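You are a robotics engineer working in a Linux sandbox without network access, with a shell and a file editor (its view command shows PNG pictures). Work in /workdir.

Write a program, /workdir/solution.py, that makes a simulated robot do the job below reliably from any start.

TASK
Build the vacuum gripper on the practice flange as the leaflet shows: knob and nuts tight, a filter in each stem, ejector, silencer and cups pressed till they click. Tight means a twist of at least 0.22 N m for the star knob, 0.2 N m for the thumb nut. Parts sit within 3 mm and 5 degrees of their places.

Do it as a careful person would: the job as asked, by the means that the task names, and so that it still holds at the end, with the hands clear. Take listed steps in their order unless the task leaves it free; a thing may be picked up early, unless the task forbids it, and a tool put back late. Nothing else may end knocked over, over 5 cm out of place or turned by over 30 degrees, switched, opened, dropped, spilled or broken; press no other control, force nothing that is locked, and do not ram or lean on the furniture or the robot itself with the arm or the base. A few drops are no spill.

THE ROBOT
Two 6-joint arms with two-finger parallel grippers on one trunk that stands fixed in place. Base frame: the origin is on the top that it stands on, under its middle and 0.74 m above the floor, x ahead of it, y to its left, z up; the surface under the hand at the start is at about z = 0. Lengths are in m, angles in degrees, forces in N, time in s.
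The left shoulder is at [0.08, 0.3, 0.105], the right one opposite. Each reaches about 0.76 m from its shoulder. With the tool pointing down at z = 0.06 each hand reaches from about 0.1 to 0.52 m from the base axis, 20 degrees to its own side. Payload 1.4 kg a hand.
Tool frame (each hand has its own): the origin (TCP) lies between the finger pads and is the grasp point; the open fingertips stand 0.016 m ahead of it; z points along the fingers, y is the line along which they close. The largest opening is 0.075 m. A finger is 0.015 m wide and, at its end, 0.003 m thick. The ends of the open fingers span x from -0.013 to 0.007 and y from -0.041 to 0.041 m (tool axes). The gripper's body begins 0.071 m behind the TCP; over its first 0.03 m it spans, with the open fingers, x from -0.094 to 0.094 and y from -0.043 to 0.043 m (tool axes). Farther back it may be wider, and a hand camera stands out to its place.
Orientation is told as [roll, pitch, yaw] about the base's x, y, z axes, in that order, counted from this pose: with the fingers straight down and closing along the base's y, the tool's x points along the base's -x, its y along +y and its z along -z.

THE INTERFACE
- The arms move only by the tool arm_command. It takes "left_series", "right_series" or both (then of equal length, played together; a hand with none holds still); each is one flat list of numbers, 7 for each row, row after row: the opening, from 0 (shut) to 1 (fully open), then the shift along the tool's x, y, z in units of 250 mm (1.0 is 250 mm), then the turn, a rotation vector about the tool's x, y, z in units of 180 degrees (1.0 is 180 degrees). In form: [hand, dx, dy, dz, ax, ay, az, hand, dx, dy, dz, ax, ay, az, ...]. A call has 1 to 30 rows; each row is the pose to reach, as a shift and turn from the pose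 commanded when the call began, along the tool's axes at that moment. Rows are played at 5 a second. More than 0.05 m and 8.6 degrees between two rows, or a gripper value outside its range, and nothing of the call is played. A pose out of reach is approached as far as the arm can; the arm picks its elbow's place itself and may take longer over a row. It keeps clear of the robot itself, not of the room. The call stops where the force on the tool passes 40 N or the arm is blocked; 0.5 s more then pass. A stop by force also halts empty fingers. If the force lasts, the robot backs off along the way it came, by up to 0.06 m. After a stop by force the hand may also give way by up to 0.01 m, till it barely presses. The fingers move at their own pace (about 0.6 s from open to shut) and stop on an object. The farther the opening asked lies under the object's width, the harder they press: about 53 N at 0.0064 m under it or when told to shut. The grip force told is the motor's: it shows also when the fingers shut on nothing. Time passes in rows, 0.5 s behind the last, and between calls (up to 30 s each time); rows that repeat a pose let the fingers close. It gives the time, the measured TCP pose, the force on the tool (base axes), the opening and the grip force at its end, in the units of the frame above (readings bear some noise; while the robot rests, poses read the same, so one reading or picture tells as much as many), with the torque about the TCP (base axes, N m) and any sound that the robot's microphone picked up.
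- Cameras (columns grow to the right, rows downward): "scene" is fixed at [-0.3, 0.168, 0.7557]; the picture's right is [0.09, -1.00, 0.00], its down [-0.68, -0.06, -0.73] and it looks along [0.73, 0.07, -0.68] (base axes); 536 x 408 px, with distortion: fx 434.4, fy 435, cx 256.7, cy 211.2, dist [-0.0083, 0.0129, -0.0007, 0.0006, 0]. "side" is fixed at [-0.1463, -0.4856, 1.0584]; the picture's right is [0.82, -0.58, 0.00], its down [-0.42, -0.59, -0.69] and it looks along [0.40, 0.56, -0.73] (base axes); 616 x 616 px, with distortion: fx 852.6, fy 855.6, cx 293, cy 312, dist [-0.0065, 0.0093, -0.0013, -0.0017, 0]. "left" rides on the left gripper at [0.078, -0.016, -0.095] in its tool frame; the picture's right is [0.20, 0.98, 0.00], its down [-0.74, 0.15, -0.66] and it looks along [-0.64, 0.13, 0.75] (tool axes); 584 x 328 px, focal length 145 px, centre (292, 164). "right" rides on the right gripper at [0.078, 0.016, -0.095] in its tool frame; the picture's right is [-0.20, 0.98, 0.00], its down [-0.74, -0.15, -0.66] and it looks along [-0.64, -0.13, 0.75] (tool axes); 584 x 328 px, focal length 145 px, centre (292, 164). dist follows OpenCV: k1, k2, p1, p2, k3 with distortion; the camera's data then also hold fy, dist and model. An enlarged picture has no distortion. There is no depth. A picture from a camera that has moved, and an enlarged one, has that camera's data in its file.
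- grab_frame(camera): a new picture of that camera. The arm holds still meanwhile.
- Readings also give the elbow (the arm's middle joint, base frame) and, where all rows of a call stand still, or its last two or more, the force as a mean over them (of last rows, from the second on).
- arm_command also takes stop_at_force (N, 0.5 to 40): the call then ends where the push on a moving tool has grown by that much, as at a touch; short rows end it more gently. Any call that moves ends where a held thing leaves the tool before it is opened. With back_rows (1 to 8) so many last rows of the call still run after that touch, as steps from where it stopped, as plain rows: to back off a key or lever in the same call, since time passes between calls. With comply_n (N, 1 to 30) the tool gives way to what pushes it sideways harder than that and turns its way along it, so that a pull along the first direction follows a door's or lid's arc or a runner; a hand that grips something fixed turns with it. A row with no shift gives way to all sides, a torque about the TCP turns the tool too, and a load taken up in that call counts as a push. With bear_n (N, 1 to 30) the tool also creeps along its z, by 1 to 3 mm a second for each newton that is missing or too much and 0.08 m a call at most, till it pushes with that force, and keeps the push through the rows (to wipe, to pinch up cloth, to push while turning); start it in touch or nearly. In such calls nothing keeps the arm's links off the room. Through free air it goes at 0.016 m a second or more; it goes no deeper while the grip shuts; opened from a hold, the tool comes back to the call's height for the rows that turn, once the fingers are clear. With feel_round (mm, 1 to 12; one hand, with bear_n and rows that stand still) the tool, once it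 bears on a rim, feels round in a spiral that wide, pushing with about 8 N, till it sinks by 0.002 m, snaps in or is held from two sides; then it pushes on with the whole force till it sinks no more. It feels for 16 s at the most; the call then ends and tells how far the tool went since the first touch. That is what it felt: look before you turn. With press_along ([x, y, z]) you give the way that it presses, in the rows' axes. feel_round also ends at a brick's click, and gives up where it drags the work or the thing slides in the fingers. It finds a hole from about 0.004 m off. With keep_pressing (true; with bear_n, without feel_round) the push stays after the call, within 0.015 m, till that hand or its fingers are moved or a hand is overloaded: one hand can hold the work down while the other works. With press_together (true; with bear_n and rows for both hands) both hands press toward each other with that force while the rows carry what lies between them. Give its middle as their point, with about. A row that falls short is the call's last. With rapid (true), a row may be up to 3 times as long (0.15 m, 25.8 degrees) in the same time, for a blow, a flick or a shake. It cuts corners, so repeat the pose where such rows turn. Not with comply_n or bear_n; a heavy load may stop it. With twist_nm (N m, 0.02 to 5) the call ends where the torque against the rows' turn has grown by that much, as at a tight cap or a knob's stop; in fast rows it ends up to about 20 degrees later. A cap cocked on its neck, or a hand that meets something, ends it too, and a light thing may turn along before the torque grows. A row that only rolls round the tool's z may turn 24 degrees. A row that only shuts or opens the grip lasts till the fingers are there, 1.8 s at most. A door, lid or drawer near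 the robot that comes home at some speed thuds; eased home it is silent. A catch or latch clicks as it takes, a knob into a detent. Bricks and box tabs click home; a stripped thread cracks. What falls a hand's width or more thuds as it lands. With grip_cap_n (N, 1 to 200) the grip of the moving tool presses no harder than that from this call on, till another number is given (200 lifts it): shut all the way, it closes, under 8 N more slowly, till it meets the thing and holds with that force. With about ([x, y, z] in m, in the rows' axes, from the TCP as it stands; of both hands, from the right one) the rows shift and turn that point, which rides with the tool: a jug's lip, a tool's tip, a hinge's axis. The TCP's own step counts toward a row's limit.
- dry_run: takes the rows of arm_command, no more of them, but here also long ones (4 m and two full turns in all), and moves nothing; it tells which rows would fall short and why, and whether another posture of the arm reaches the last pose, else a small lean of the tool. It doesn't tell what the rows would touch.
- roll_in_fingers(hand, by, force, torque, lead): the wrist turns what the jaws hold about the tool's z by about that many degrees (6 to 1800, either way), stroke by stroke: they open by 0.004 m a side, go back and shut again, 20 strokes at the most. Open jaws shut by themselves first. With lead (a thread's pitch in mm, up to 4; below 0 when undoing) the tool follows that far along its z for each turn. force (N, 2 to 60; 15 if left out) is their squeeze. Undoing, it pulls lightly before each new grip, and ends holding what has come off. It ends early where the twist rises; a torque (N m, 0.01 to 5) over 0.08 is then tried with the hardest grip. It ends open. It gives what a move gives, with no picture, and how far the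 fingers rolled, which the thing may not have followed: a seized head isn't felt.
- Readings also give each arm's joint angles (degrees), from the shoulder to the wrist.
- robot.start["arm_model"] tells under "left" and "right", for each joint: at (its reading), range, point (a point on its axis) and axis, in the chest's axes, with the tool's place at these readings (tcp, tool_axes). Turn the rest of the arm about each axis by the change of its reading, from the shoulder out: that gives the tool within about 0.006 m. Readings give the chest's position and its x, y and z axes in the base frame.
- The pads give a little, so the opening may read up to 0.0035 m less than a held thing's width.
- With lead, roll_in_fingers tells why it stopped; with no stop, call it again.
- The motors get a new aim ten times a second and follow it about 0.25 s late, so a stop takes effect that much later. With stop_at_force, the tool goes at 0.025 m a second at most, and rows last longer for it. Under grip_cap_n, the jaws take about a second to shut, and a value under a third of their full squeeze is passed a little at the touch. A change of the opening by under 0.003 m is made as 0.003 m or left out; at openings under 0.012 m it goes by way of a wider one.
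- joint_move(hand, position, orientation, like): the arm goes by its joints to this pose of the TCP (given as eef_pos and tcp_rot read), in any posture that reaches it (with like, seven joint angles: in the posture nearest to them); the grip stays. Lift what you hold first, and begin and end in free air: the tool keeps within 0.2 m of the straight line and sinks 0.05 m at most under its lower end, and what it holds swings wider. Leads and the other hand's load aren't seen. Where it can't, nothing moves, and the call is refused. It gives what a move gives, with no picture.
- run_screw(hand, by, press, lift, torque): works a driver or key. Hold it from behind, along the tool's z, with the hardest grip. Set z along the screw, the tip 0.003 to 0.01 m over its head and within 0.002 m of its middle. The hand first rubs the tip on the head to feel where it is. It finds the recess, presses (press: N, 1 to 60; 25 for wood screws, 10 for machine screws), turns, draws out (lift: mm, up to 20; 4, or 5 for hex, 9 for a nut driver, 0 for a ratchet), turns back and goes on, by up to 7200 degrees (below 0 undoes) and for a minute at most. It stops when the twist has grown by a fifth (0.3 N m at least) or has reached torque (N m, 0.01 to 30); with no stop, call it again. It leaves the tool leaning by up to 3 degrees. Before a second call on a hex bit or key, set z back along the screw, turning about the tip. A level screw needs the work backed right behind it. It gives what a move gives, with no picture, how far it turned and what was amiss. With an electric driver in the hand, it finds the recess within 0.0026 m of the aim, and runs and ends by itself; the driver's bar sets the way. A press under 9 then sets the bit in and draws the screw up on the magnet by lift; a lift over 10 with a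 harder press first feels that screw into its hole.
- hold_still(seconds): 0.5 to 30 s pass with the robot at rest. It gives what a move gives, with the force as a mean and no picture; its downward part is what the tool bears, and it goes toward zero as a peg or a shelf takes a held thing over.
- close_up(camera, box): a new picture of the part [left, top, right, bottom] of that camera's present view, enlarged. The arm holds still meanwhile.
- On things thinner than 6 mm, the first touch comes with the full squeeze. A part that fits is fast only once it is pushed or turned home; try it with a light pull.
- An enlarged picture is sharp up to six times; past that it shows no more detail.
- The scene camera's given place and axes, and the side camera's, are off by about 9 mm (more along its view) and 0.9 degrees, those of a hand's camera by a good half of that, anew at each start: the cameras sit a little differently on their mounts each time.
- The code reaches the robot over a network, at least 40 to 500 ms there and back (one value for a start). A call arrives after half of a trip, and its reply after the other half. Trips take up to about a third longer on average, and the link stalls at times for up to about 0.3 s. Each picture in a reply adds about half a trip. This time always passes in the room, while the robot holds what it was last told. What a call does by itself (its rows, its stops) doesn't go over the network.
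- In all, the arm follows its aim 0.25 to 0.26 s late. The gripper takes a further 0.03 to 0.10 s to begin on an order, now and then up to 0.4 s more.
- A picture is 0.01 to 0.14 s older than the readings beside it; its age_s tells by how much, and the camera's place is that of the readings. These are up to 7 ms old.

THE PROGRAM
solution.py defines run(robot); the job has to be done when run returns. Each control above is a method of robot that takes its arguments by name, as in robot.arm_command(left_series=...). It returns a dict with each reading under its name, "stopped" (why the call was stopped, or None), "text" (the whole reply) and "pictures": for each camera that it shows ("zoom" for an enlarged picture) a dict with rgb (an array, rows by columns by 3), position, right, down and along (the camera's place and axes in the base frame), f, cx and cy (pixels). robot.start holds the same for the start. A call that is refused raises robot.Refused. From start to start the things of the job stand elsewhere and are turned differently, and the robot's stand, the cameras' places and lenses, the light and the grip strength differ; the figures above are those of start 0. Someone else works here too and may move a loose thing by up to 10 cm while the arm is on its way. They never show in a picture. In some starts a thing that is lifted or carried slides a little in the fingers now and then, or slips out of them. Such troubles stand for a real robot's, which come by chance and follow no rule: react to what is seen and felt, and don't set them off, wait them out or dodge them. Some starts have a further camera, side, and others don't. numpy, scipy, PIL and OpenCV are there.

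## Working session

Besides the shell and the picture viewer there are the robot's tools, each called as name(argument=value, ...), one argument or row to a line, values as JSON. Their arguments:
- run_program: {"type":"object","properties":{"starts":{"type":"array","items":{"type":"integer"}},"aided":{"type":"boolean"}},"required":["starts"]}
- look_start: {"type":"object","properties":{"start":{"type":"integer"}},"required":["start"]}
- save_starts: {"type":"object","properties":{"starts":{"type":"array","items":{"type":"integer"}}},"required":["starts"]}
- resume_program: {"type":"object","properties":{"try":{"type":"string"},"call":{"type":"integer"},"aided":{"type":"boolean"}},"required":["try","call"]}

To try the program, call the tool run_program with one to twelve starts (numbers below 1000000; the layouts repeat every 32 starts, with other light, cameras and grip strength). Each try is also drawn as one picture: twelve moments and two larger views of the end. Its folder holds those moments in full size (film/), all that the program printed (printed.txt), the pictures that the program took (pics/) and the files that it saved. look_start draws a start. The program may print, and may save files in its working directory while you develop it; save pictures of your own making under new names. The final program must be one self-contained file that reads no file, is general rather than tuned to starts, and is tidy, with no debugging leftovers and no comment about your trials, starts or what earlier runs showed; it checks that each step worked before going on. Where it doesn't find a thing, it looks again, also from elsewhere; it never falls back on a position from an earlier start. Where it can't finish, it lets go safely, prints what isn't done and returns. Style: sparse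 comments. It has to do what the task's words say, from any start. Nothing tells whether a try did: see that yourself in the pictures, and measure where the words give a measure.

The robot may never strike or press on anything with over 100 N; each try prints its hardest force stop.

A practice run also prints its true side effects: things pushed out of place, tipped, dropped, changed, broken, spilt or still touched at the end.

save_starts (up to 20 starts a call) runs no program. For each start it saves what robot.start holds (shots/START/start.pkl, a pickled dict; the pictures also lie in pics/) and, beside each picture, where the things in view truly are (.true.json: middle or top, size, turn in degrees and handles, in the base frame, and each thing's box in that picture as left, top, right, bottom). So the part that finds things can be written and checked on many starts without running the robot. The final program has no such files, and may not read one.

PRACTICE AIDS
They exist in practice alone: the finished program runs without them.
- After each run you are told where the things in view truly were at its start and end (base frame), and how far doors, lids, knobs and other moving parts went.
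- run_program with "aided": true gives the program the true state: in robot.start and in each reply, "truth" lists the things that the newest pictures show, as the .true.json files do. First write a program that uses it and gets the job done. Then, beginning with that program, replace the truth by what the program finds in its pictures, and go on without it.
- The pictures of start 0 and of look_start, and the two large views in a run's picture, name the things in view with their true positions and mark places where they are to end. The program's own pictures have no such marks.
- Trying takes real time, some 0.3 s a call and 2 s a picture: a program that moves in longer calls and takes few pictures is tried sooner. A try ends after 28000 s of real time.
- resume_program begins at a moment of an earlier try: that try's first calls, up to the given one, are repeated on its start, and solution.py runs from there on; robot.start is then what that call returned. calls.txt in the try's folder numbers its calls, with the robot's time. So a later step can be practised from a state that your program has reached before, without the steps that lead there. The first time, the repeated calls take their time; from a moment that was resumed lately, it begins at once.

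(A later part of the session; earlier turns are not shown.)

```bash
cd /workdir && cat src/room.py src/arm.py
```

```text
# ---------------------------------------------------------------- room for the arm

def balls(a, b, radius, n):
    return np.linspace([*a, radius], [*b, radius], n)


def placed(T, local):
    return np.column_stack([apply(T, local[:, :3]), local[:, 3]])


def apart(a, b):
    return (np.linalg.norm(a[:, None, :3] - b[:, :3], axis=2) - a[:, 3:] - b[:, 3]).min()


def rims(spheres, eye, margin):
    """For each ball, points round its outline as seen from the eye."""
    sight = spheres[:, :3] - eye
    a = np.cross(sight, [0.1, 0.2, 1])
    b = np.cross(sight, a)
    turn = np.linspace(0, 2 * math.pi, 12, endpoint=False)[:, None, None]
    ring = np.cos(turn) * a / np.linalg.norm(a, axis=1)[:, None] + np.sin(turn) * b / np.linalg.norm(b, axis=1)[:, None]
    return np.moveaxis(spheres[:, :3] + ring * (spheres[:, 3:] + margin), 0, 1)


def finger_balls():
    z, x0, x1, y0, y1 = np.array(FINGER, float).T
    out = []
    for at in (11.5, 5, -2, -10, -18, -28, -38, -52):
        a, b, inner, outer = (np.interp(at, z, side) for side in (x0, x1, y0, y1))
        r = (outer - inner) / 2
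        out.append(balls((a + r, inner + r, at), (b - r, inner + r, at), r, math.ceil((b - a) / (r + 5))))
    return np.vstack(out) * MM


FINGER_BALLS = finger_balls()
PALM_BALLS = np.vstack([balls((x, -32, -76), (x, 32, -76), 18, 4) for x in (-6, -31, -57, -82)]
                       + [balls((-44, 0, -105), (-44, 0, -150), 34, 3), [(-85, 0, -102, 22)]]) * MM
MAST = np.vstack([balls((0, 0, 0.01), (0, 0, 0.06), 0.052, 3), balls((-0.01, 0, 0.11), (-0.16, 0, 0.54), 0.028, 16),
                  [(-0.15, 0, 0.6, 0.04), (-0.11, 0, 0.66, 0.11)]])
WRIST_MOTOR = np.array([-0.06, 0, 0.06])


def body_balls(hand):
    """The hand behind its fingers, and its camera, as balls (x, y, z, radius) in the tool frame."""
    camera = camera_place(hand)
    return np.vstack([PALM_BALLS, balls((-0.015, 0, -0.135), camera, 0.01, 7), [*camera, 0.019]])


def sole_balls(hand):
    """What meets the table first when the hand leans: the palm's corners, the fingers' heels and the camera."""
    corners = [(x, s * y, z, 0) for s in (-1, 1) for x, y, z in ((-94, 43, -71), (8, 43, -71), (-91, 23, -51))]
    return np.vstack([np.array(corners) * MM, [*camera_place(hand), 0.0145]])


def link_balls(hand, q):
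    """Balls for the column and upper arm, and for the forearm and wrist."""
    base, shoulder, elbow, wrist, cross, _ = chain(hand, q)[0]
    crook = elbow + rz(q[0]) @ ry(q[1] + q[2]) @ [-0.06, 0, 0]
    motor = wrist + rz(q[0]) @ ry(q[1:4].sum()) @ WRIST_MOTOR
    return (np.vstack([balls(base * [1, 1, 0.3], base, 0.048, 3), balls(shoulder, elbow, 0.038, 7)]),
            np.vstack([balls(elbow, crook, 0.052, 2), balls(crook, wrist, 0.036, 6), balls(wrist, cross, 0.044, 3), [[*motor, 0.05]]]))


SAFE_LOW = np.maximum(LOW, np.radians([-180, -180, 32, -180, -180, -180]))
LIFTS = np.radians([6, 12, 20, 30])
TUCKED = np.radians([[5, 85, 80, 0], [-22, 75, 85, 0]])


class Room:
    """What an arm has to keep clear of, as boxes with rounded edges. A strain is 0 with room to spare and 1 at a touch."""

    def __init__(self, arm, bodies):
        self.arm = arm
        solids = [(b.T, s) for b in list(bodies) + arm.cell.furniture() for s in b.shape.solids]
        spheres = np.vstack([MAST] + [a.balls() for a in arm.cell.arms if a is not arm])
        self.centres = np.vstack([[apply(T, s.centre) for T, s in solids], spheres[:, :3]])
        self.axes = np.array([T[:3, :3] for T, _ in solids] + [np.eye(3)] * len(spheres))
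        self.sizes = np.array([[*(s.half - s.corner), (s.z1 - s.z0) / 2, s.corner, 0] for _, s in solids]
                              + [[0, 0, 0, 0, r + 0.012] for r in spheres[:, 3]])
        self.body, self.sole = body_balls(arm.hand), sole_balls(arm.hand)

    def gaps(self, spheres, among=slice(None)):
        """From each box (rows) to each ball (columns)."""
        sizes = self.sizes[among]
        d = np.abs((spheres[:, :3] - self.centres[among, None]) @ self.axes[among]) - sizes[:, None, :3]
        x, y, z = d[..., 0], d[..., 1], d[..., 2]
        flat = np.hypot(np.maximum(x, 0), np.maximum(y, 0)) + np.minimum(np.maximum(x, y), 0) - sizes[:, 3:4]
        return np.hypot(np.maximum(flat, 0), np.maximum(z, 0)) + np.minimum(np.maximum(flat, z), 0) - sizes[:, 4:] - spheres[:, 3]

    def clearance(self, points):
        return self.gaps(np.column_stack([points, np.zeros(len(points))])).min(0)

    def crowding(self, q, T, width, margins, load=None):
        """The strain of the arm and what it carries, given the margins wanted for the fingers and for the rest."""
        finger = FINGER_BALLS + [0, width / 2, 0, 0]
        tips = np.vstack([finger, finger * [1, -1, 1, 1]] + ([] if load is None else [load]))
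        hand = placed(T, np.vstack([tips, self.body]))
        margin = np.where(np.arange(len(hand)) < len(tips), *margins)
        upper, fore = link_balls(self.arm.hand, q)
        coarse = self.gaps(np.vstack([placed(T, np.array([[-0.02, 0, -0.05, 0.17]])), upper[5:], fore]))
        gaps = self.gaps(hand, coarse[:, 0] < 0).min(0, initial=1.0)
        low = placed(T, self.sole) if load is None else hand
        level = (low[:, 2] - low[:, 3]).min() / margins[1]
        return 1 - min(1.0, (gaps / margin).min(), level, coarse[:, 1:].min() / 0.035, (apart(hand, upper) - 0.014) / 0.025)

    def strain(self, T, width, rises=(0.0,), limit=math.inf):
        """The strain of a working pose and of those above it, the joints' limits included."""
        worst = 0.0
        for rise in rises:
            U = raised(T, rise)
            q = self.arm.tool.joints_for(U)
            slack = -1.0 if q is None else min(3 * (q - SAFE_LOW)[2], (q - LOW).min() * 3, (HIGH - q).min() * 4) / 0.6
            if slack < 0:
                return math.inf
            worst = max(worst, 1 - slack, 0.25 - 0.57 * (q - SAFE_LOW)[2], self.crowding(q, U, width, (0.008, 0.018)))
            if worst > limit:
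                break
        return worst

    def route(self, goal):
        """Joint vectors that lead to the goal with room to spare: straight, or by way of raised ones."""
        arm = self.arm
        load = np.zeros((0, 4))
        if arm.held:
            points = apply(arm.held.local, arm.held.shape.points[::1 + len(arm.held.shape.points) // 80])
            load = np.column_stack([points, np.zeros(len(points))])
        width = arm.width if arm.held else max(arm.width, arm.grip * OPENING)
        outs, ins = ([q] + [q - [0, a, 0, 0, 0, 0] for a in LIFTS] + [np.r_[q[0], tuck, q[5]] for tuck in TUCKED] for q in (arm.aim, goal))
        stations, known = outs + ins, {}
        tips = [forward(arm.hand, q) for q in stations]

        def length(a, b):
            d = gap(tips[a], tips[b])
            return max(np.linalg.norm(d[:3]) / 0.04, np.linalg.norm(d[3:]) / 0.135)

        def strains(a, b):
            if (a, b) not in known:
                n = math.ceil(1.6 * length(a, b)) + 1
                path = np.linspace(stations[a], stations[b], n + 1)[1:n + (b != len(outs))]
                known[a, b] = [self.crowding(q, arm.tool.model(q), width, (0.03, 0.035), load) for q in path]
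            return known[a, b]

        def legs(i, j):
            stops = list(dict.fromkeys([0, i, len(outs) + j, len(outs)]))
            return list(zip(stops, stops[1:]))

        best = (math.inf, None, None)
        ways = [legs(i, j) for i in range(len(outs)) for j in range(len(ins))]
        for rows, way in sorted((sum(length(*leg) + 1 for leg in way), way) for way in ways):
            if rows > best[0]:
                break
            met = np.array([0.0] + [s for leg in way for s in strains(*leg)])
            best = min(best, (rows + 40 * (met ** 4).sum() + 300 * (met > 0.9).sum(), met.max(), way))
        note('route', best[2], 'cost %.0f worst %.2f' % best[:2])
        if best[1] > max(1, self.crowding(arm.aim, arm.tool.model(arm.aim), width, (0.03, 0.035), load)):
            raise Trouble('there is no free way')
        return [stations[b] for _, b in best[2] for _ in range(2)]


# ---------------------------------------------------------------- the arms and the cameras

OPENING = 0.075
SHAKE = np.radians([0.8, 0.8, -1.0, 1.0, 0.5, 0.5])
FRICTION = np.radians([0.2, 0.35, 0.35, 0.35, 0.2, 0.2])
STIFFNESS = np.array([80, 80, 80, 10, 10, 10.0])
PRESSES = (19, 21.5, 24, 26.5, 29, 31)
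FADE = [1.1, -1.0, 0.9, -0.8, 0.7, -0.6, 0.5, -0.35, 0.2, 0, 0]
LEAFLET = pose([0, 0, 0.139], rx(math.radians(60)))
WALL = pose([0, 0.51, 0])


def shares(hand, a, b, pace):
    """Shares of the way between two joint vectors that keep each row within the robot's limits."""
    n = 8 if np.abs(a - b).max() > 0.1 else 1
    probes = [forward(hand, a + (b - a) * k / n) for k in range(n + 1)]
    steps = np.array([gap(A, B) for A, B in zip(probes, probes[1:])])
    rows = max(np.linalg.norm(steps[:, :3], axis=1).max() / 0.04, np.linalg.norm(steps[:, 3:], axis=1).max() / 0.135)
    n = max(1, math.ceil(n * rows / pace))
    return np.arange(1, n + 1) / n


class Arm:
    def __init__(self, cell, hand):
        self.cell, self.hand, self.grip, self.held = cell, hand, 1.0, None
        belief, start = cell.belief, cell.robot.start
        self.tool = Tool(hand, *self.reading(start))
        belief.add(self.tool, self.tool.first_spread())
        self.camera = belief.add(Camera(hand, start['pictures'][hand], self.tool), spread(3.5, 3.5, 0.5, 0.5))
        self.fingers = [belief.add(Thing(kind, np.eye(4), self.tool), spread(0.1)) for kind in ('finger+', 'finger-')]
        self.take(start)
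        self.bias = np.zeros(6)
        self.resume()

    def reading(self, reply):
        h = self.hand
        read, told = pose(reply[h + '_eef_pos'], rpy_to_R(reply[h + '_tcp_rot'])), joints_of(h, reply[h + '_joint angles'])
        q = inverse(h, read)
        return read, q if q is not None and np.abs(q - told).max() < 0.01 else told

    def take(self, reply):
        h = self.hand
        self.cell.belief.moved(self.tool, *self.reading(reply))
        self.width = reply[h + '_gripper_width']
        self.force, self.torque = np.array(reply[h + '_wrist_force']), np.array(reply[h + '_wrist_torque'])
        for finger, sign in zip(self.fingers, (1, -1)):
            finger.local[1, 3] = sign * self.width / 2

    def resume(self):
        """The robot has taken its measured pose for the commanded one."""
        self.command, self.aim = self.tool.read, self.tool.q - self.bias

    @property
    def T(self):
        return self.tool.T

    def bearing(self, p):
        return math.atan2(p[1] - foot(self.hand)[1], p[0] - foot(self.hand)[0])

    def away(self, p):
        return math.hypot(*(p - foot(self.hand))[:2])

    def balls(self):
        return np.vstack([*link_balls(self.hand, self.tool.q), placed(self.T, body_balls(self.hand))])

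    def twist(self, p):
        """Torque on the tool about the upright through a point."""
        return float((self.torque + np.cross(self.tool.p - p, self.force))[2])

    def joints(self, T):
        q = self.tool.joints_for(T)
        if q is None or (q < LOW).any() or (q > HIGH).any():
            raise Trouble('a pose lies out of reach')
        return q

    def play(self, path, width=None, **options):
        """Commands a row for each joint vector, more where they lie far apart. True if a twist ended it."""
        if width is not None:
            self.grip = min(1.0, width / OPENING)
        rows, pace = [], 2 if options.get('rapid') else 1
        for a, b in zip([self.aim, *path], path):
            rows += [a + (b - a) * s for s in shares(self.hand, a + self.bias, b + self.bias, pace)]
        for k in range(0, len(rows), 30):
            series = []
            for q in rows[k:k + 30]:
                D = inv(self.command) @ forward(self.hand, q + self.bias)
                series += [self.grip, *(D[:3, 3] / 0.25), *(rotvec(D[:3, :3]) / math.pi)]
            reply = self.cell.call('arm_command', **{self.hand + '_series': [round(float(v), 6) for v in series]}, **options)
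            self.command, self.aim = forward(self.hand, q + self.bias), q
            stopped = reply['stopped'] or reply.get(self.hand + ' hand out of reach, approached as far as the arm can')
            if stopped:
                if 'measured one' not in stopped:
                    self.take_stand(reply)
                self.resume()
                if 'twist_nm' in options and 'torque' in stopped:
                    return True
                raise Trouble(f'the arm stopped ({stopped})')
        if self.held and self.width < 0.6 * PARTS[self.held.kind].width:
            raise Trouble(f'the {self.held.kind} left the fingers')
        return False

    def take_stand(self, reply):
        """Makes the measured pose the commanded one, after a call that left the two apart."""
        h = self.hand
        with contextlib.suppress(Trouble):
            self.cell.call('joint_move', hand=h, position=reply[h + '_eef_pos'], orientation=reply[h + '_tcp_rot'], like=reply[h + '_joint angles'])

    def straight(self, T, step):
        start = self.tool.model(self.aim)
        d = gap(start, T)
        n = max(1, math.ceil(max(np.linalg.norm(d[:3]) / step, np.linalg.norm(d[3:]) / 0.1)))
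        return [self.joints(between(start, T, k / n)) for k in range(1, n + 1)]

    def line(self, T, step=0.012):
        """A straight move, each joint led by as much as its friction holds it back."""
        path = self.straight(T, step)
        lead = FRICTION * np.tanh((path[-1] - self.tool.q) / FRICTION)
        self.play([q + lead for q in path + path[-1:]])

    def off(self, T):
        return np.linalg.norm(gap(self.T, T)[:3] * [1, 1, 0.4])

    def settle(self, T, within, tries=2):
        """Goes to a near pose with a fading shake, which leaves the joints in the middle of their friction."""
        for _ in range(tries):
            if self.off(T) < within:
                return
            *path, q = self.straight(T, 0.012)
            self.play(path + [q + a * SHAKE for a in FADE])
            miss = 0.7 * np.clip(q - self.tool.q, -0.03, 0.03)
            self.bias, self.aim = self.bias + miss, self.aim - miss

    def set_width(self, width, **options):
        self.play([self.aim], width, **options)

    def rise(self, height):
        """Goes up, drawing back as far as its reach demands."""
        back = rz(self.bearing(self.tool.p))[:, 0]
        for drawn in np.arange(0, 0.1, 0.005):
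            T = nudged(raised(self.T, height), np.r_[-drawn * back, 0, 0, 0])
            q = self.tool.joints_for(T)
            if q is not None and (q < HIGH).all() and (q > LOW).all():
                return self.line(T)
        self.play([self.aim - [0, height / 0.35, 0, 0, 0, 0]])

    def give(self, q, at):
        """How far the joints' springs yield for each newton that pushes up at a point."""
        points, axes, _ = chain(self.hand, q)
        return -turns(axes, at - points)[2] / STIFFNESS

    def can_press(self, T, at):
        """Whether the command for the hardest push from a pose stays near it, and clear of the arm itself."""
        q = self.tool.joints_for(T)
        if q is None:
            return False
        far = q + PRESSES[-1] * self.give(q, at)
        clear = apart(placed(forward(self.hand, far), body_balls(self.hand)), link_balls(self.hand, far)[0]) > 0.022
        return clear and abs(far - q)[3:5].max() < 0.35 and (far > LOW).all() and (far < HIGH).all()

    def press(self, at):
        """Pushes down at a point with growing force, through the joints' springs, till a click."""
        rest, before = self.tool.q - self.bias, 0
        give = self.give(rest, at)
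        for force in PRESSES:
            self.play([rest + f * give for f in (*np.arange(before + 4, force, 4), force, force)])
            before = force
            note('press', force, self.force, self.width, self.cell.heard)
            if self.cell.clicked():
                break
        self.play([rest + f * give for f in (0.6 * before, 0.3 * before, 0)])


class Cell:
    """The robot, and what it believes about itself and the things around it."""

    def __init__(self, robot):
        self.robot, self.belief, self.things, self.heard = robot, Belief(), [], []
        self.leaflets = [pose([x, 0.26, 0]) for x in (-0.06, 0.09)]
        pictures = robot.start['pictures']
        self.arms = [Arm(self, hand) for hand in SIDE]
        self.fixed = [self.belief.add(Camera(name, pictures[name]), spread(6, 6, 0.6, 0.6)) for name in ('side', 'scene') if name in pictures]

    def call(self, name, **arguments):
        try:
            reply = getattr(self.robot, name)(**arguments)
        except self.robot.Refused as refusal:
            raise Trouble(f'{name} was refused ({refusal})') from None
        if 'left_eef_pos' in reply:
            for arm in self.arms:
                arm.take(reply)
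        if reply.get('heard'):
            self.heard.append(str(reply['heard']))
        return reply

    def clicked(self):
        return any('snap' in sound or 'click' in sound for sound in self.heard)

    def add(self, kind, local, parent, doubt):
        self.things.append(self.belief.add(Thing(kind, local, parent), doubt))
        return self.things[-1]

    def forget(self, thing):
        for rider in [t for t in self.things if t.parent is thing]:
            self.forget(rider)
        self.things.remove(thing)
        self.belief.remove(thing)

    def all(self, kind):
        return [t for t in self.things if t.kind == kind]

    def furniture(self):
        """The arms' plinths, the wall behind the flange, and the leaflet wherever it may stand."""
        bodies = [Body('plinth', pose(foot(hand) * [1, 1, 0])) for hand in SIDE]
        for flange in self.all('flange'):
            bodies += [Body('wall', flange.T @ WALL)] + [Body('leaflet', flange.T @ T @ LEAFLET) for T in self.leaflets]
        return bodies

    def hands(self, but=()):
        return [b for arm in self.arms for b in [f.body() for f in arm.fingers if f not in but] + [Body('palm', arm.T)]]

    def view(self, camera, picture):
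        view = View(picture, camera.lens.white)
        if camera.parent:
            self.belief.moved(camera.parent, camera.reading(view), camera.parent.q)
        view.camera, view.T = camera, camera.T
        spheres = [MAST] + [link_balls(a.hand, a.tool.q)[0] if a.camera is camera else a.balls() for a in self.arms]
        view.blocked = view.outlines(rims(np.vstack(spheres), camera.p, 0.008))
        return view

    def snap(self, camera, at=None, radius=0.05):
        if at is None:
            return self.view(camera, self.call('grab_frame', camera=camera.name)['pictures'][camera.name])
        box = camera.box(at + radius * np.vstack([np.eye(3), -np.eye(3)]), 6)
        return self.view(camera, self.call('close_up', camera=camera.name, box=box)['pictures']['zoom'])

    def in_view(self, view, scale=0.0):
        """The things in the picture that show with at least so many pixels to the millimetre."""
        def shows(thing):
            C = apply(inv(view.T) @ thing.T, thing.shape.points)
            return ((C[:, 2] > 0.03) & view.free(view.pixels(C)) & (view.f[0] * MM > scale * np.linalg.norm(C, axis=1))).any()
        return [t for t in self.things if shows(t)]

    def fit(self, view, things, wide=True):
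        others = [t.body() for t in self.in_view(view) if t not in things]
        return self.belief.fit(view, things, others + self.hands(things), wide)

    def match(self, view, suspect=None, play=None, things=None):
        """Takes in what the view shows, and gives the support of each thing that should show; none has any in an unsound fit.
        A suspect thing may have shifted by the given play."""
        things = things or self.in_view(view, 0.3)
        if not things:
            return {}
        fit = self.fit(view, things)
        k = things.index(suspect) if suspect in things else None
        if k is not None and fit.count[k] >= 12 and fit.support[k] < 0.8:
            before = self.belief.P.copy()
            self.belief.loosen(suspect, play)
            other = self.fit(view, things)
            note('   loosened', suspect.kind, '%.2f -> %.2f' % (fit.support[k], other.support[k]))
            if other.sound() and other.support[k] > max(0.55, fit.support[k] + 0.15):
                fit = other
            else:
                self.belief.P = before
        draw(fit, things)
        if fit.sound():
            self.belief.accept(fit)
            view.T = view.camera.T
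        return {t: s * fit.sound() for t, s, n in zip(things, fit.support, fit.count) if n >= 12}

    def look(self, camera, at=None, radius=0.05, **options):
        return self.match(self.snap(camera, at, radius), **options)
```

```bash
cd /workdir && cat src/find.py src/plan.py
```

```text
# ---------------------------------------------------------------- finding things

COUNTS = {'frame': 1, 'tray': 1, 'keeper': 2, 'cup': 4, 'knob': 1, 'nut': 2, 'stem': 4, 'filter': 4, 'silencer': 1, 'ejector': 1}

# For each kind that stands on the table: its colour, and the height (mm) at which its outline is sought.
STOCK = {'flange': ('dark', 7), 'frame': ('blue', 14), 'tray': ('wood', 13), 'keeper': ('dark', 14), 'cup': ('green', 20),
         'knob': ('dark', 11), 'nut': ('yellow', 11)}
POCKETS = ([('stem', (48 * k - 96, 25, TRAY_TOP)) for k in range(4)] + [('filter', (48 * k - 96, -25, 4)) for k in range(4)]
           + [('silencer', (96, -25, TRAY_TOP)), ('ejector', (96, 25, TRAY_TOP))])
RED_AT = {'frame': (PORT_AT, 0, FRAME_THICK), 'tray': (96, 25, 30)}
OBLONG = ('flange', 'frame', 'tray', 'keeper')

# Coloured patches on the leaflet, in mm from its middle.
PRINT = {'green': [(83, -80), (166, -80), (83, -131), (166, -131), (-40, -69), (-61, -86), (7, -88), (-11, -106), (-113, -64)],
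         'blue': [(-77, 84), (-54, 76), (-31, 68), (110, -105), (136, -105)], 'dark': [(-183, 69), (-122, 62), (-150, 52), (55, 80)]}


def grown(image, by):
    return cv2.dilate(np.float32(image), np.ones((2 * by + 1,) * 2))


def sharpness(view):
    """Above 0 at edges, but not in soft shadows or in the picture's grain."""
    fine, coarse = (np.linalg.norm(view.slope(WHITE, blur), axis=2) for blur in (1, 3))
    return fine - 0.5 * coarse - 0.012 - 2 * np.percentile(fine, 35)


def colour_map(view, colour):
    """From 1 where the picture has that colour to -1 where it hasn't. Pale things stand out only by their edges."""
    image = cv2.GaussianBlur(view.image, (0, 0), 0.7)
    level = image.mean(2)
    r, g, b = np.moveaxis(image / (level[..., None] + 0.05), 2, 0)
    tint = np.abs(r - b) + np.abs(g - (r + b) / 2)
    excess = {'blue': lambda: b - r - 0.5, 'green': lambda: g - (r + b) / 2 - 0.3, 'red': lambda: r - g - 0.8, 'wood': lambda: r - b - 0.25,
              'yellow': lambda: np.minimum((r + g) / 2 - b - 0.55, 0.8 - r + g),
              'dark': lambda: np.minimum(0.5 - level, 0.4 - tint),
              'pale': lambda: np.minimum(grown(np.minimum(level - 0.45, 0.35 - tint), 3), 8 * grown(sharpness(view), 1))}[colour]()
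    return np.clip(excess / 0.1, -1, 1)


def sample(view, image, P):
    C = apply(inv(view.T), P)
    uv = np.where(C[..., 2:] > 0.03, view.pixels(C), -9).clip(-9, 9999).astype(np.float32)
    return cv2.remap(image, uv, None, cv2.INTER_LINEAR)


def template(kind, yaw, pitch):
    """Weights that add up to 1/2 over a kind's coloured outline and to -1/2 over a ring round it."""
    shape = SHAPES[kind]
    n = int((shape.radius + 0.022) / pitch)
    P = np.dstack([*np.meshgrid(*[np.arange(-n, n + 1) * pitch] * 2), np.zeros((2 * n + 1,) * 2)]) @ rz(yaw)
    own, other = np.zeros((2, 2 * n + 1, 2 * n + 1), bool)
    for solid in shape.solids:
        mask = own if solid.cue == STOCK[kind][0] else other
        mask |= solid.inside(P + solid.centre[2] * UP)
    away = cv2.distanceTransform(np.uint8(~own), cv2.DIST_L2, 3) * pitch
    ring, own = (away > 0.008) & (away < 0.022), own & ~other
    return np.float32(own / own.sum() - ring / ring.sum()) / 2


def on_bench(flange, P):
    """Whether points lie where parts can stand, and not behind the leaflet with its pictures of them."""
    x, y, _ = np.moveaxis(apply(inv(flange.T), P), -1, 0)
    return (np.abs(x) < 0.65) & (y > -0.45) & (y < np.where(np.abs(x) < 0.24, 0.19, 0.3))


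def candidates(cell, view, kind, most=4):
    """Poses at which the view seems to show a new thing of that kind, the likeliest first."""
    colour, height = STOCK[kind]
    known = [t.body() for t in cell.things] + cell.hands()
    covered = cv2.dilate(np.uint8(view.outlines([p for b in known for p in b.pieces()]) | view.blocked), np.ones((3, 3)))
    pitch = max(0.003, SHAPES[kind].radius / 22)
    x, y = np.meshgrid(np.arange(-0.05, 1.05, pitch), np.arange(-0.85, 0.85, pitch))
    P = np.dstack([x, y, np.full_like(x, height * MM)])
    signs = sample(view, np.where(covered, np.float32(0), colour_map(view, colour)), P)
    signs *= view.T[2, 3] > 0.35 * np.linalg.norm(P - view.T[:3, 3], axis=2)
    yaws = np.radians(np.arange(0, 180, 7.5)) if kind in OBLONG else [0.0]
    scores = np.array([cv2.filter2D(signs, -1, template(kind, yaw, pitch), borderType=cv2.BORDER_CONSTANT) for yaw in yaws])
    score = scores.max(0)
    for flange in cell.all('flange'):
        score *= on_bench(flange, P)
    found, taken = [], [t.p for t in cell.all(kind)]
    while len(found) < most:
        for p in taken:
            score[np.hypot(x - p[0], y - p[1]) < max(0.035, 0.7 * SHAPES[kind].radius)] = 0
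        k = np.unravel_index(score.argmax(), score.shape)
        if score[k] < (0.4 if kind == 'tray' else 0.5):
            break
        found.append(pose([x[k], y[k], 0], rz(yaws[scores[:, k[0], k[1]].argmax()])))
        note('   candidate', kind, show(found[-1]), '%.2f' % score[k])
        taken = [P[k]]
    return found


def right_way(cell, view, kind, T):
    """Of a pose and its half turn: the flange faces the robot, and frame and tray have a red end."""
    def merit(T):
        if kind == 'flange':
            return T[:2, 1] @ T[:2, 3]
        patch = np.mgrid[-12:13:3, -12:13:3, 0:1][..., 0].T * MM + np.array(RED_AT[kind]) * MM
        return sample(view, red, apply(T, patch)).mean() + 0.05 * T[:3, 0] @ cell.all('flange')[0].T[:3, 0]
    red = colour_map(view, 'red')
    return max(T, T @ pose(R=rz(math.pi)), key=merit) if kind == 'flange' or kind in RED_AT else T


def confirm(cell, camera, kind, T):
    """Takes a thing in, if a close-up shows its edges."""
    view = cell.snap(camera, T[:3, 3], SHAPES[kind].radius + 0.025)
    T = right_way(cell, view, kind, T)
    if kind == 'keeper':
        thing = cell.add(kind, raised(T, REST_TOP * MM / 2), None, spread(4, 6, 2, 5))
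    else:
        thing = cell.add(kind, T, None, spread(4, 0.2, 0.1, 5 * (kind in OBLONG)))
    cell.belief.sighted(thing, camera, kind in OBLONG)
    fit = cell.fit(view, [thing])
    draw(fit, [thing])
    twice = any(np.linalg.norm(t.p - fit.bodies[0].T[:3, 3]) < 0.02 for t in cell.all(kind)[:-1])
    if twice or fit.support[0] < 0.6 or fit.count[0] < (150 if kind == 'flange' else 80 if kind in OBLONG else 50):
        cell.forget(thing)
        return None
    cell.belief.accept(fit)
    return thing


def find_leaflet(view, flange):
    """How well the leaflet's print fits the view, and the pose in the flange's frame at which it does."""
    shifts = np.mgrid[-0.12:0.14:0.004, 0.2:0.34:0.004, 0:1].reshape(3, -1, 1).transpose(1, 2, 0)
    maps = {colour: cv2.GaussianBlur((colour_map(view, colour) + 1) / 2 * ~view.blocked, (0, 0), 1) for colour in PRINT}
    best = 0.0, None
    for yaw in np.radians(np.arange(-8, 9)):
        turned = pose(R=rz(yaw)) @ LEAFLET
        score = np.hstack([sample(view, maps[colour], apply(flange.T, shifts + apply(turned, np.pad(points, ((0, 0), (0, 1))) * MM)))
                           for colour, points in PRINT.items()]).mean(1)
        if score.max() > best[0]:
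            best = score.max(), pose(shifts[score.argmax(), 0], rz(yaw))
    return best


# Round kinds, which may topple: their colour, the leans (degrees) at which they come to rest, the lean from which they
# safely drop into such a pose, and the height (mm) of the waist by which they are turned up.
Rests = collections.namedtuple('Rests', 'colour leans slack waist')
RESTS = {'stem': Rests('pale', (0, 95, 180), 7, 25), 'filter': Rests('pale', (0, 90), 12, 14), 'cup': Rests('green', (0, 90, 180), 15, 20),
         'silencer': Rests('yellow', (0, 90, 180), 3, 19), 'ejector': Rests('red', (0, 90, 180), 3, 19),
         'knob': Rests('dark', (0, 90, 180, 50), 12, 12), 'nut': Rests('yellow', (0, 90, 180, 56), 12, 12)}


def resting(kind, R, p, floor):
    """The pose of a part that rests, turned by R, on a floor with its middle over p."""
    body = Body(kind, pose(R=R))
    return pose([*(p - body.middle())[:2], floor - body.floor()], R)


def stray_patches(cell, view, kind, most=4):
    """Points at which the view shows a patch of a kind's colour that no known thing explains."""
    colour, shape, pitch = RESTS[kind].colour, SHAPES[kind], 0.002
    solids = [(apply(t.T, s.outline[0]), isinstance(s, Slab) and s.cue != colour) for t in cell.things for s in t.shape.solids]
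    known = [points for points, floor in solids if not floor] + [apply(t.T, mark[1]) for t in cell.things for mark in t.shape.marks]
    known += [p for b in cell.hands() + cell.furniture() if b.kind != 'wall' for p in b.pieces()]
    x, y = np.meshgrid(np.arange(-0.05, 1.05, pitch), np.arange(-0.85, 0.85, pitch))
    P = np.dstack([x, y, np.full_like(x, 0.015)])
    signs, covered, floors = (sample(view, cv2.GaussianBlur(np.float32(image), (0, 0), 1), P) for image in (
        (colour_map(view, colour) + 1) / 2, view.outlines(known) | view.blocked, view.outlines([points for points, floor in solids if floor])))
    signs *= (1 - grown(covered, 1)) * (1 - (colour == 'pale') * grown(floors, 1) * grown(1 - floors, 1))
    signs *= view.T[2, 3] > 0.35 * np.linalg.norm(P - view.T[:3, 3], axis=2)
    size = math.sqrt(shape.radius * (shape.top - shape.bottom) / 2) / pitch
    score = (cv2.GaussianBlur(signs, (0, 0), 0.6 * size) - cv2.GaussianBlur(signs, (0, 0), 2 * size)) * on_bench(cell.all('flange')[0], P)
    found = []
    while len(found) < most and score.max() > 0.08:
        k = np.unravel_index(score.argmax(), score.shape)
        found.append(P[k])
        note('   patch', kind, P[k] * 1e3, '%.2f' % score[k])
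        score[np.hypot(x - x[k], y - y[k]) < 2.5 * size * pitch] = 0
    return found


def resting_poses(cell, view, kind, p):
    """The poses in which a part that shows at a point may rest on the table or on a plate, or stand in a hole."""
    uv = view.project(p)
    plates = [(t, s, round(t.p[2] + s.z1, 3)) for t in cell.things for s in t.shape.solids if isinstance(s, Slab)]
    for lean, floor in itertools.product(np.radians(RESTS[kind].leans), {0} | {top for *_, top in plates}):
        middle = view.on_level(uv, floor + Body(kind, resting(kind, ry(lean), p, 0)).middle()[2])
        top, under = max([(0, '')] + [(top, t.kind) for t, s, top in plates if s.inside(apply(inv(t.T), middle))])
        if top == floor:
            for yaw in np.radians(np.arange(0, 360, 30)) if 0 < lean < 3 else [0]:
                yield resting(kind, rz(yaw) @ ry(lean), middle, floor)
            if under in ('tray', 'frame') and not lean and kind not in STOCK:
                yield resting(kind, np.eye(3), middle, floor - 0.01)


def resting_spread(body, xy, z, pitch, yaw):
    """Spread of a round part that turns about its middle, but not about its own axis; from mm and degrees."""
    if abs(body.T[2, 2]) > 0.99:
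        return spread(xy, 0.4)
    axes = np.radians([pitch * unit(np.cross(UP, body.T[:3, 2])), yaw * UP])
    return np.hstack([spread(xy, z)[:, :3], turns(axes, body.T[:3, 3] - body.middle())])


def identify(cell, camera, kind, p):
    """Takes a close-up, and fits the pose that best explains what shows near a point; None if none does."""
    view = cell.snap(camera, p, 0.045)
    others = [t.body() for t in cell.in_view(view)] + cell.hands()

    def ranked(poses, doubt, bar):
        fits = [Fit(view, [body], resting_spread(body, *doubt), others) for body in (Body(kind, T) for T in poses)]
        return sorted(((fit.count[0] * (fit.support[0] - bar), k, fit) for k, fit in enumerate(fits) if fit.count[0] > 40), reverse=True)

    rough = [fit.bodies[0] for *_, fit in ranked(resting_poses(cell, view, kind, p), (10, 2, 6, 10), 0.3)[:3]]
    if not rough:
        return None
    propped = ranked([body.T for body in rough], (4, 2, 6, 10), 0.68)
    flat = ranked(resting_poses(cell, view, kind, rough[0].middle()), (4, 0.4, 1, 10), 0.6)
    for merit, _, fit in propped[:1] + flat[:2]: note('     guess', '%.2f/%d %.0f' % (fit.support[0], fit.count[0], merit), fit.bodies[0].middle() * 1e3, 'lean %.0f yaw %.0f' % (math.degrees(lean_of(fit.bodies[0].T)), math.degrees(math.atan2(*fit.bodies[0].T[1::-1, 2]))))
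    merit, _, fit = max(propped + flat + [(0, 0, None)], key=lambda entry: entry[0])
    return fit if merit > 12 else None


def admit(cell, fit):
    """Takes in the part that a close-up was identified as."""
    body = fit.bodies[0]
    thing = cell.add(body.kind, body.T, None, resting_spread(body, 2, 0.7, 1, 4))
    cell.belief.sighted(thing, fit.view.camera, toppled(body.T))
    cell.match(fit.view, things=[thing])


# ---------------------------------------------------------------- planning

# Per kind, in mm: the fingertips' height over the part's origin, its width in the grip, the opening to come at it with,
# and the heights over its seat at which it meets what takes it and at which it comes to rest.
Part = collections.namedtuple('Part', 'floor width opening entry rest')
PARTS = {kind: Part(*np.array(sizes) * MM) for kind, sizes in {
    'frame': (5, 48, 68, 30, 0), 'knob': (6, 34, 48, 14, 7), 'stem': (19, 21, 36, 10, 0), 'keeper': (1.5, 33, 50, 36, 0),
    'nut': (7, 25, 37, 12, 5), 'silencer': (15, 17, 33, 10, 0), 'ejector': (15, 21, 36, 10, 0), 'filter': (18, 10.5, 26, 12, 0),
    'cup': (13, 38, 58, 20, 0)}.items()}
THREADS = {'knob': (1.25 * MM, 0.55), 'nut': (1.0 * MM, 0.45)}  # pitch, and the twist to read (N m), friction included
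SNAPS = ('silencer', 'ejector', 'cup')
HEADINGS = {'frame': (0.0, math.pi), 'keeper': (math.pi / 2, -math.pi / 2)}
TILTS = np.radians([16, 10, 22, 28, 3, 33, 37, 41, 45, -6, -14])
HOVER, APPROACH = 0.045, 0.028
TURNING_TILTS = np.radians([*range(-48, -30, 2), *range(-30, 36, 6), *range(36, 51, 2)])
HOOK = np.array([0.002, 0, 0.012])
TIP_CORNERS = np.array([(-7, 0, 13), (6, 0, 13)]) * MM

# The tool's pose in the part's frame, the part's turn in its seat, and how far the hand can turn it on from there.
Grip = collections.namedtuple('Grip', 'cost hold turn stroke tilt', defaults=(0, 0, 0))
NO_GRIP = Grip(math.inf, None)
Drag = collections.namedtuple('Drag', 'tips end angles play')


class Seat(Node):
    """A place for a part, on a thing or on the table."""

    def __init__(self, kind, local, parent=None, entry=0.0, final=False):
        super().__init__(local, parent)
        self.kind, self.entry, self.final = kind, entry, final
        self.part, self.grip, self.done, self.failed = None, NO_GRIP, False, []


def stance(kind, heading, tilt):
    R = tool_axes(heading, tilt)
    p = -0.012 * R[:, 2]
    p[2] = PARTS[kind].floor + 0.013 * math.cos(tilt) + 0.007 * abs(math.sin(tilt))
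    return pose(p, R)


def best_heading(room, kind, T, tilt, rises, limit, headings):
    """The cost and heading of the handiest stance at a part's pose."""
    bearing, best = room.arm.bearing(T[:3, 3]) - yaw_of(T), (math.inf, 0.0)
    for cost, heading in sorted((0.12 * abs(wrap(h - bearing)), h) for h in headings or bearing + np.radians(np.arange(-105, 106, 15))):
        if cost >= best[0]:
            break
        strain = room.strain(T @ stance(kind, heading, tilt), PARTS[kind].opening, rises, min(limit, best[0] - cost))
        if strain < limit:
            best = min(best, (cost + strain, heading))
    return best


def best_stroke(room, kind, T, tilt, rises, limit):
    """The cost, first heading and length of the longest clockwise stroke at a seat."""
    bearing, step = room.arm.bearing(T[:3, 3]) - yaw_of(T), math.radians(10)
    first, best = None, (math.inf, 0.0, 0.0)
    for heading in bearing + step * np.arange(10, -11, -1):
        if room.strain(T @ stance(kind, heading, tilt), PARTS[kind].opening, rises if first is None else rises[:1], limit) >= limit:
            first = None
        elif first is None:
            first = heading
        elif first - heading > 4.5 * step:
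            best = min(best, (1.5 / (first - heading), first, first - heading))
    return best


def taking_cost(arm, kind, T, bodies, limit, tilts=TILTS):
    room = Room(arm, bodies + [Body(kind, T)])
    return min(best_heading(room, kind, T, tilt, (0, HOVER), limit, HEADINGS.get(kind))[0] + abs(tilt) for tilt in tilts)


def pressing_hold(arm, part, bodies):
    """The handiest hold from which a seated part can be pressed home, or None."""
    room, found = Room(arm, bodies), []
    bearing = arm.bearing(part.p) - yaw_of(part.T)
    for tilt, slew in itertools.product(TILTS, np.radians(np.arange(-105, 106, 15))):
        hold = stance(part.kind, bearing + slew, tilt)
        if arm.can_press(part.T @ hold, part.p):
            strain = room.strain(part.T @ hold, PARTS[part.kind].opening, (0, HOVER / 2, HOVER), 0.95)
            if strain < 0.95:
                found.append((strain + abs(tilt - 0.2) + 0.12 * abs(slew), len(found), hold))
    return min(found)[2] if found else None


def liftable(arm, part, bodies):
    lift = np.vstack([apply(raised(part.T, rise), part.shape.points) for rise in (0.02, 0.035, 0.05, 0.07)])
    return Room(arm, bodies).clearance(lift).min() > (-0.002 if toppled(part.T) else 0.003)


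def plan(arm, source, seat, before, after, limit):
    """The best grip to take a part from a pose, among the bodies before, to a seat, among the bodies after."""
    kind, best = seat.kind, NO_GRIP
    part, goal = Body(kind, source), Body(kind, seat.T)
    if toppled(source) or not liftable(arm, part, before):
        return best
    here, there = Room(arm, before + [part]), Room(arm, after + [goal])
    rises = (0, seat.entry, seat.entry + APPROACH)
    for tilt in TILTS:
        for headings in [[h] for h in HEADINGS[kind]] if kind == 'frame' else [HEADINGS.get(kind)]:
            cost = 0.5 * abs(tilt - TILTS[0]) + 0.3 * seat.failed.count(tilt) + 0.2 * (seat.final and kind in SNAPS and tilt > 0.5)
            if cost < best.cost:
                taking, heading = best_heading(here, kind, source, tilt, (0, HOVER / 2, HOVER), limit, headings)
                cost += taking
            if cost >= best.cost:
                continue
            if seat.final and kind in THREADS:
                giving, last, stroke = best_stroke(there, kind, seat.T, tilt, rises, limit)
            else:
                giving, last, stroke = *best_heading(there, kind, seat.T, tilt, rises, limit, headings), 0
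            if cost + giving < best.cost:
                best = Grip(cost + giving, stance(kind, heading, tilt), last - heading, stroke, tilt)
    return best


def free_spots(arm, part, bodies):
    """Poses on the bench with room around them for a part, the handiest first."""
    flange, room, shape = arm.cell.all('flange')[0], Room(arm, bodies), part.shape
    rim = shape.points[::1 + len(shape.points) // 40] * [1, 1, 0]
    turns, spots = np.radians([0, 25, -25] if part.kind in OBLONG else [0]), []
    for x, y, turn in itertools.product(np.arange(-0.39, 0.4, 0.03), np.arange(-0.3, 0.13, 0.03), turns):
        p = apply(flange.T, [x, y, 0]) * [1, 1, 0] - shape.bottom * UP
        if 0.22 < arm.away(p) < 0.44:
            T = pose(p, rz(min((arm.bearing(p) + turn - h for h in HEADINGS.get(part.kind, [0])), key=lambda a: abs(wrap(a - yaw_of(part.T))))))
            room_left = room.clearance(np.vstack([apply(T, rim + z * UP) for z in (0.01, 0.045)])).min()
            if room_left > 0.02 and apply(inv(flange.T) @ T, rim)[:, 1].min() > -0.33:
                spots.append((0.5 * np.linalg.norm(p - part.p) + 0.1 * abs(turn) - 5 * min(room_left, 0.06), len(spots), T))
    return [T for *_, T in sorted(spots)]


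def pinch(part, heading, tilt):
    """The tool's pose with the pads on the waist of a round part in any pose, and their tips clear of what it rests on."""
    R = tool_axes(heading, tilt)
    T = pose(apply(part.T, RESTS[part.kind].waist * MM * UP) - 0.007 * R[:, 2], R)
    return raised(T, max(0, part.floor() + 0.002 - apply(T, TIP_CORNERS)[:, 2].min()))


def turnings(arm, part, bodies, spots, lean, limit):
    """Seats, with their grips, in which a round part can be put down at a lean; for each spot the handiest first."""
    kind, axis, slews = part.kind, part.T[:3, 2], np.radians(np.arange(-105, 106, 15))
    slack, opening = math.radians(RESTS[kind].slack if lean == 0 else 12), PARTS[kind].opening
    here, there = Room(arm, bodies + [part]), Room(arm, bodies)
    headings = arm.bearing(part.middle()) + slews if axis[2] < -0.99 else math.atan2(axis[1], axis[0]) + np.array([0, math.pi])
    options = []
    for heading, tilt in itertools.product(headings, TURNING_TILTS):
        T = pinch(part, heading, tilt)
        hold = inv(part.T) @ T
        misses = np.abs([lean_of(tool_axes(0, last) @ hold[:3, :3].T) - math.radians(lean) for last in TURNING_TILTS])
        strain = here.strain(T, opening, (0, HOVER / 2, HOVER), limit) if misses.min() < slack else math.inf
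        options += [(strain + 0.4 * miss / slack + 0.2 * abs(tilt) + last ** 4, len(options), last, hold)
                    for miss, last in zip(misses, TURNING_TILTS) if miss < slack and strain < limit]
    for spot in spots:
        found = []
        for (cost, _, last, hold), slew in itertools.product(sorted(options)[:6], slews):
            seat = Seat(kind, resting(kind, tool_axes(arm.bearing(spot) + slew, last) @ hold[:3, :3].T, spot, 0))
            seat.grip = Grip(cost + 0.1 * abs(slew) + there.strain(seat.T @ hold, opening, (0, APPROACH), limit), hold)
            found += [seat] * bool(seat.grip.cost < cost + 0.1 * abs(slew) + limit)
        yield from sorted(found, key=lambda seat: seat.grip.cost)


def plan_turn(arm, part, bodies, spots):
    """The next step that brings a toppled part upright: a quarter turn, or else a move to where that can be made."""
    lying, upended = RESTS[part.kind].leans[1], lean_of(part.T) > 2.4
    steps = [(lying, 0), (180, lying)] if upended else [(0, None), (lying, 0)]
    for (lean, then), limit in itertools.product(steps if liftable(arm, part, bodies) else [], (0.7, 0.9)):
        for seat in itertools.islice(turnings(arm, part, bodies, spots, lean, limit), 120):
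            if then is None:
                return seat
            R = rz(math.atan2(seat.T[1, 2], seat.T[0, 2])) @ ry(math.radians(lean))
            laid = Body(part.kind, resting(part.kind, R, Body(part.kind, seat.T).middle(), 0))
            if any(turnings(arm, laid, bodies, spots[:10], then, 0.7)):
                return seat
    return None


def hook_pose(arm, tip, slew, tilt, roll):
    R = tool_axes(arm.bearing(tip) + slew, tilt) @ rz(roll)
    return pose(tip - R @ HOOK, R)


def hook_point(arm, keeper):
    """Where shut fingertips catch a keeper: in its nearer hole."""
    hole = min((apply(keeper.T, [0, s * STEM_AT[1] * MM, 0]) for s in (-1, 1)), key=arm.away)
    return hole + 0.001 * rz(arm.bearing(hole))[:, 0] + 0.003 * UP


def drag_path(arm, keeper, veer, bend):
    """Places of the fingertips, which sink to the table, veer aside for some steps and then head for the arm's foot,
    and poses of the keeper, which trails them."""
    tips, poses = [hook_point(arm, keeper)], [pose(keeper.p * [1, 1, 0])]
    for step in range(16):
        tip = (tips[-1] - 0.02 * rz(arm.bearing(tips[-1]) + veer * (step < bend))[:, 0]) * [1, 1, 0]
        x, y, _ = trail = unit(poses[-1][:3, 3] - tip)
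        poses.append(pose(tip + 0.06 * trail, rz(math.atan2(x, -y))))
        tips.append(tip + max(0.0005, tips[-1][2] - 0.007) * UP)
    return tips, poses


def eased(arm, start, tip, slew, tilt, roll):
    """The hand straightens up as it comes nearer."""
    return hook_pose(arm, tip, slew, math.asin(max(0.4, math.sin(tilt) - 2.6 * (arm.away(start) - arm.away(tip)))), roll)


def hook_angles(room, start):
    """Slews, tilts and rolls at which the hand can hook a point, the handiest first."""
    found = []
    for slew, roll in itertools.product(np.radians([0, -12, 12, -24, 24]), np.radians([-60, 60, -40, 40, -78, 78, -92, 92])):
        strains = [(room.strain(hook_pose(room.arm, start, slew, tilt, roll), 0, (0, 0.024), 1), tilt) for tilt in np.radians(np.arange(28, 73, 1.5))]
        cost, tilt = min((2 * strain + tilt if strain < 1 else math.inf, tilt) for strain, tilt in strains)
        if cost < math.inf:
            found.append((cost + 0.5 * abs(slew) + 0.3 * abs(abs(roll) - 1.05), slew, tilt, roll))
    return [angles for _, *angles in sorted(found)]


def plan_drag(arm, keeper, bodies, play):
    """The path and the hand's angles by which a far keeper can be drawn to where the hand can take it,
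    even if it comes to lie turned by the play (degrees) and that many millimetres short."""
    start, room = hook_point(arm, keeper), Room(arm, bodies)
    outward, ways = unit((start - keeper.p) * [1, 1, 0]), []
    for veer, bend in [(0, 0)] + list(itertools.product(np.radians([-12, 12, -24, 24, -36, 36, -48, 48, -60]), (4, 9))):
        tips, poses = drag_path(arm, keeper, veer, bend)
        if (tips[1] - start) @ outward < 0.002:
            continue
        swept = np.array([apply(T, [[0, y, 0.005] for y in (-0.055, 0, 0.06)]) for T in poses])
        margins = np.minimum.accumulate(room.clearance(swept[3:].reshape(-1, 3)).reshape(-1, 3).min(1))
        ways += [(0.3 * abs(veer) + 0.03 * n - 10 * min(margins[n - 3], 0.05), tips[:n + 1], poses[n])
                 for n in range(4, len(tips), 2) if margins[n - 3] > 0.027 and arm.away(poses[n][:3, 3]) < 0.61]
    choices = hook_angles(room, start)
    for limit, (_, tips, end) in itertools.product((0.6, 0.9), sorted(ways, key=lambda way: way[0]) if choices else []):
        short = play * MM * rz(arm.bearing(end[:3, 3]))[:, 0]
        ends = [end] + [nudged(end, np.r_[short, 0, 0, math.radians(s * play)]) for s in (-1, 1)]
        if all(taking_cost(arm, 'keeper', T, bodies, 0.6 if T is end else 0.8, np.radians([16, 28, 35, 41, 45])) < math.inf for T in ends):
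            for angles in choices:
                if all(room.strain(eased(arm, start, tip, *angles), 0) < limit for tip in tips[:1:-2]):
                    return Drag(tips, end, angles, play)
    return None
```

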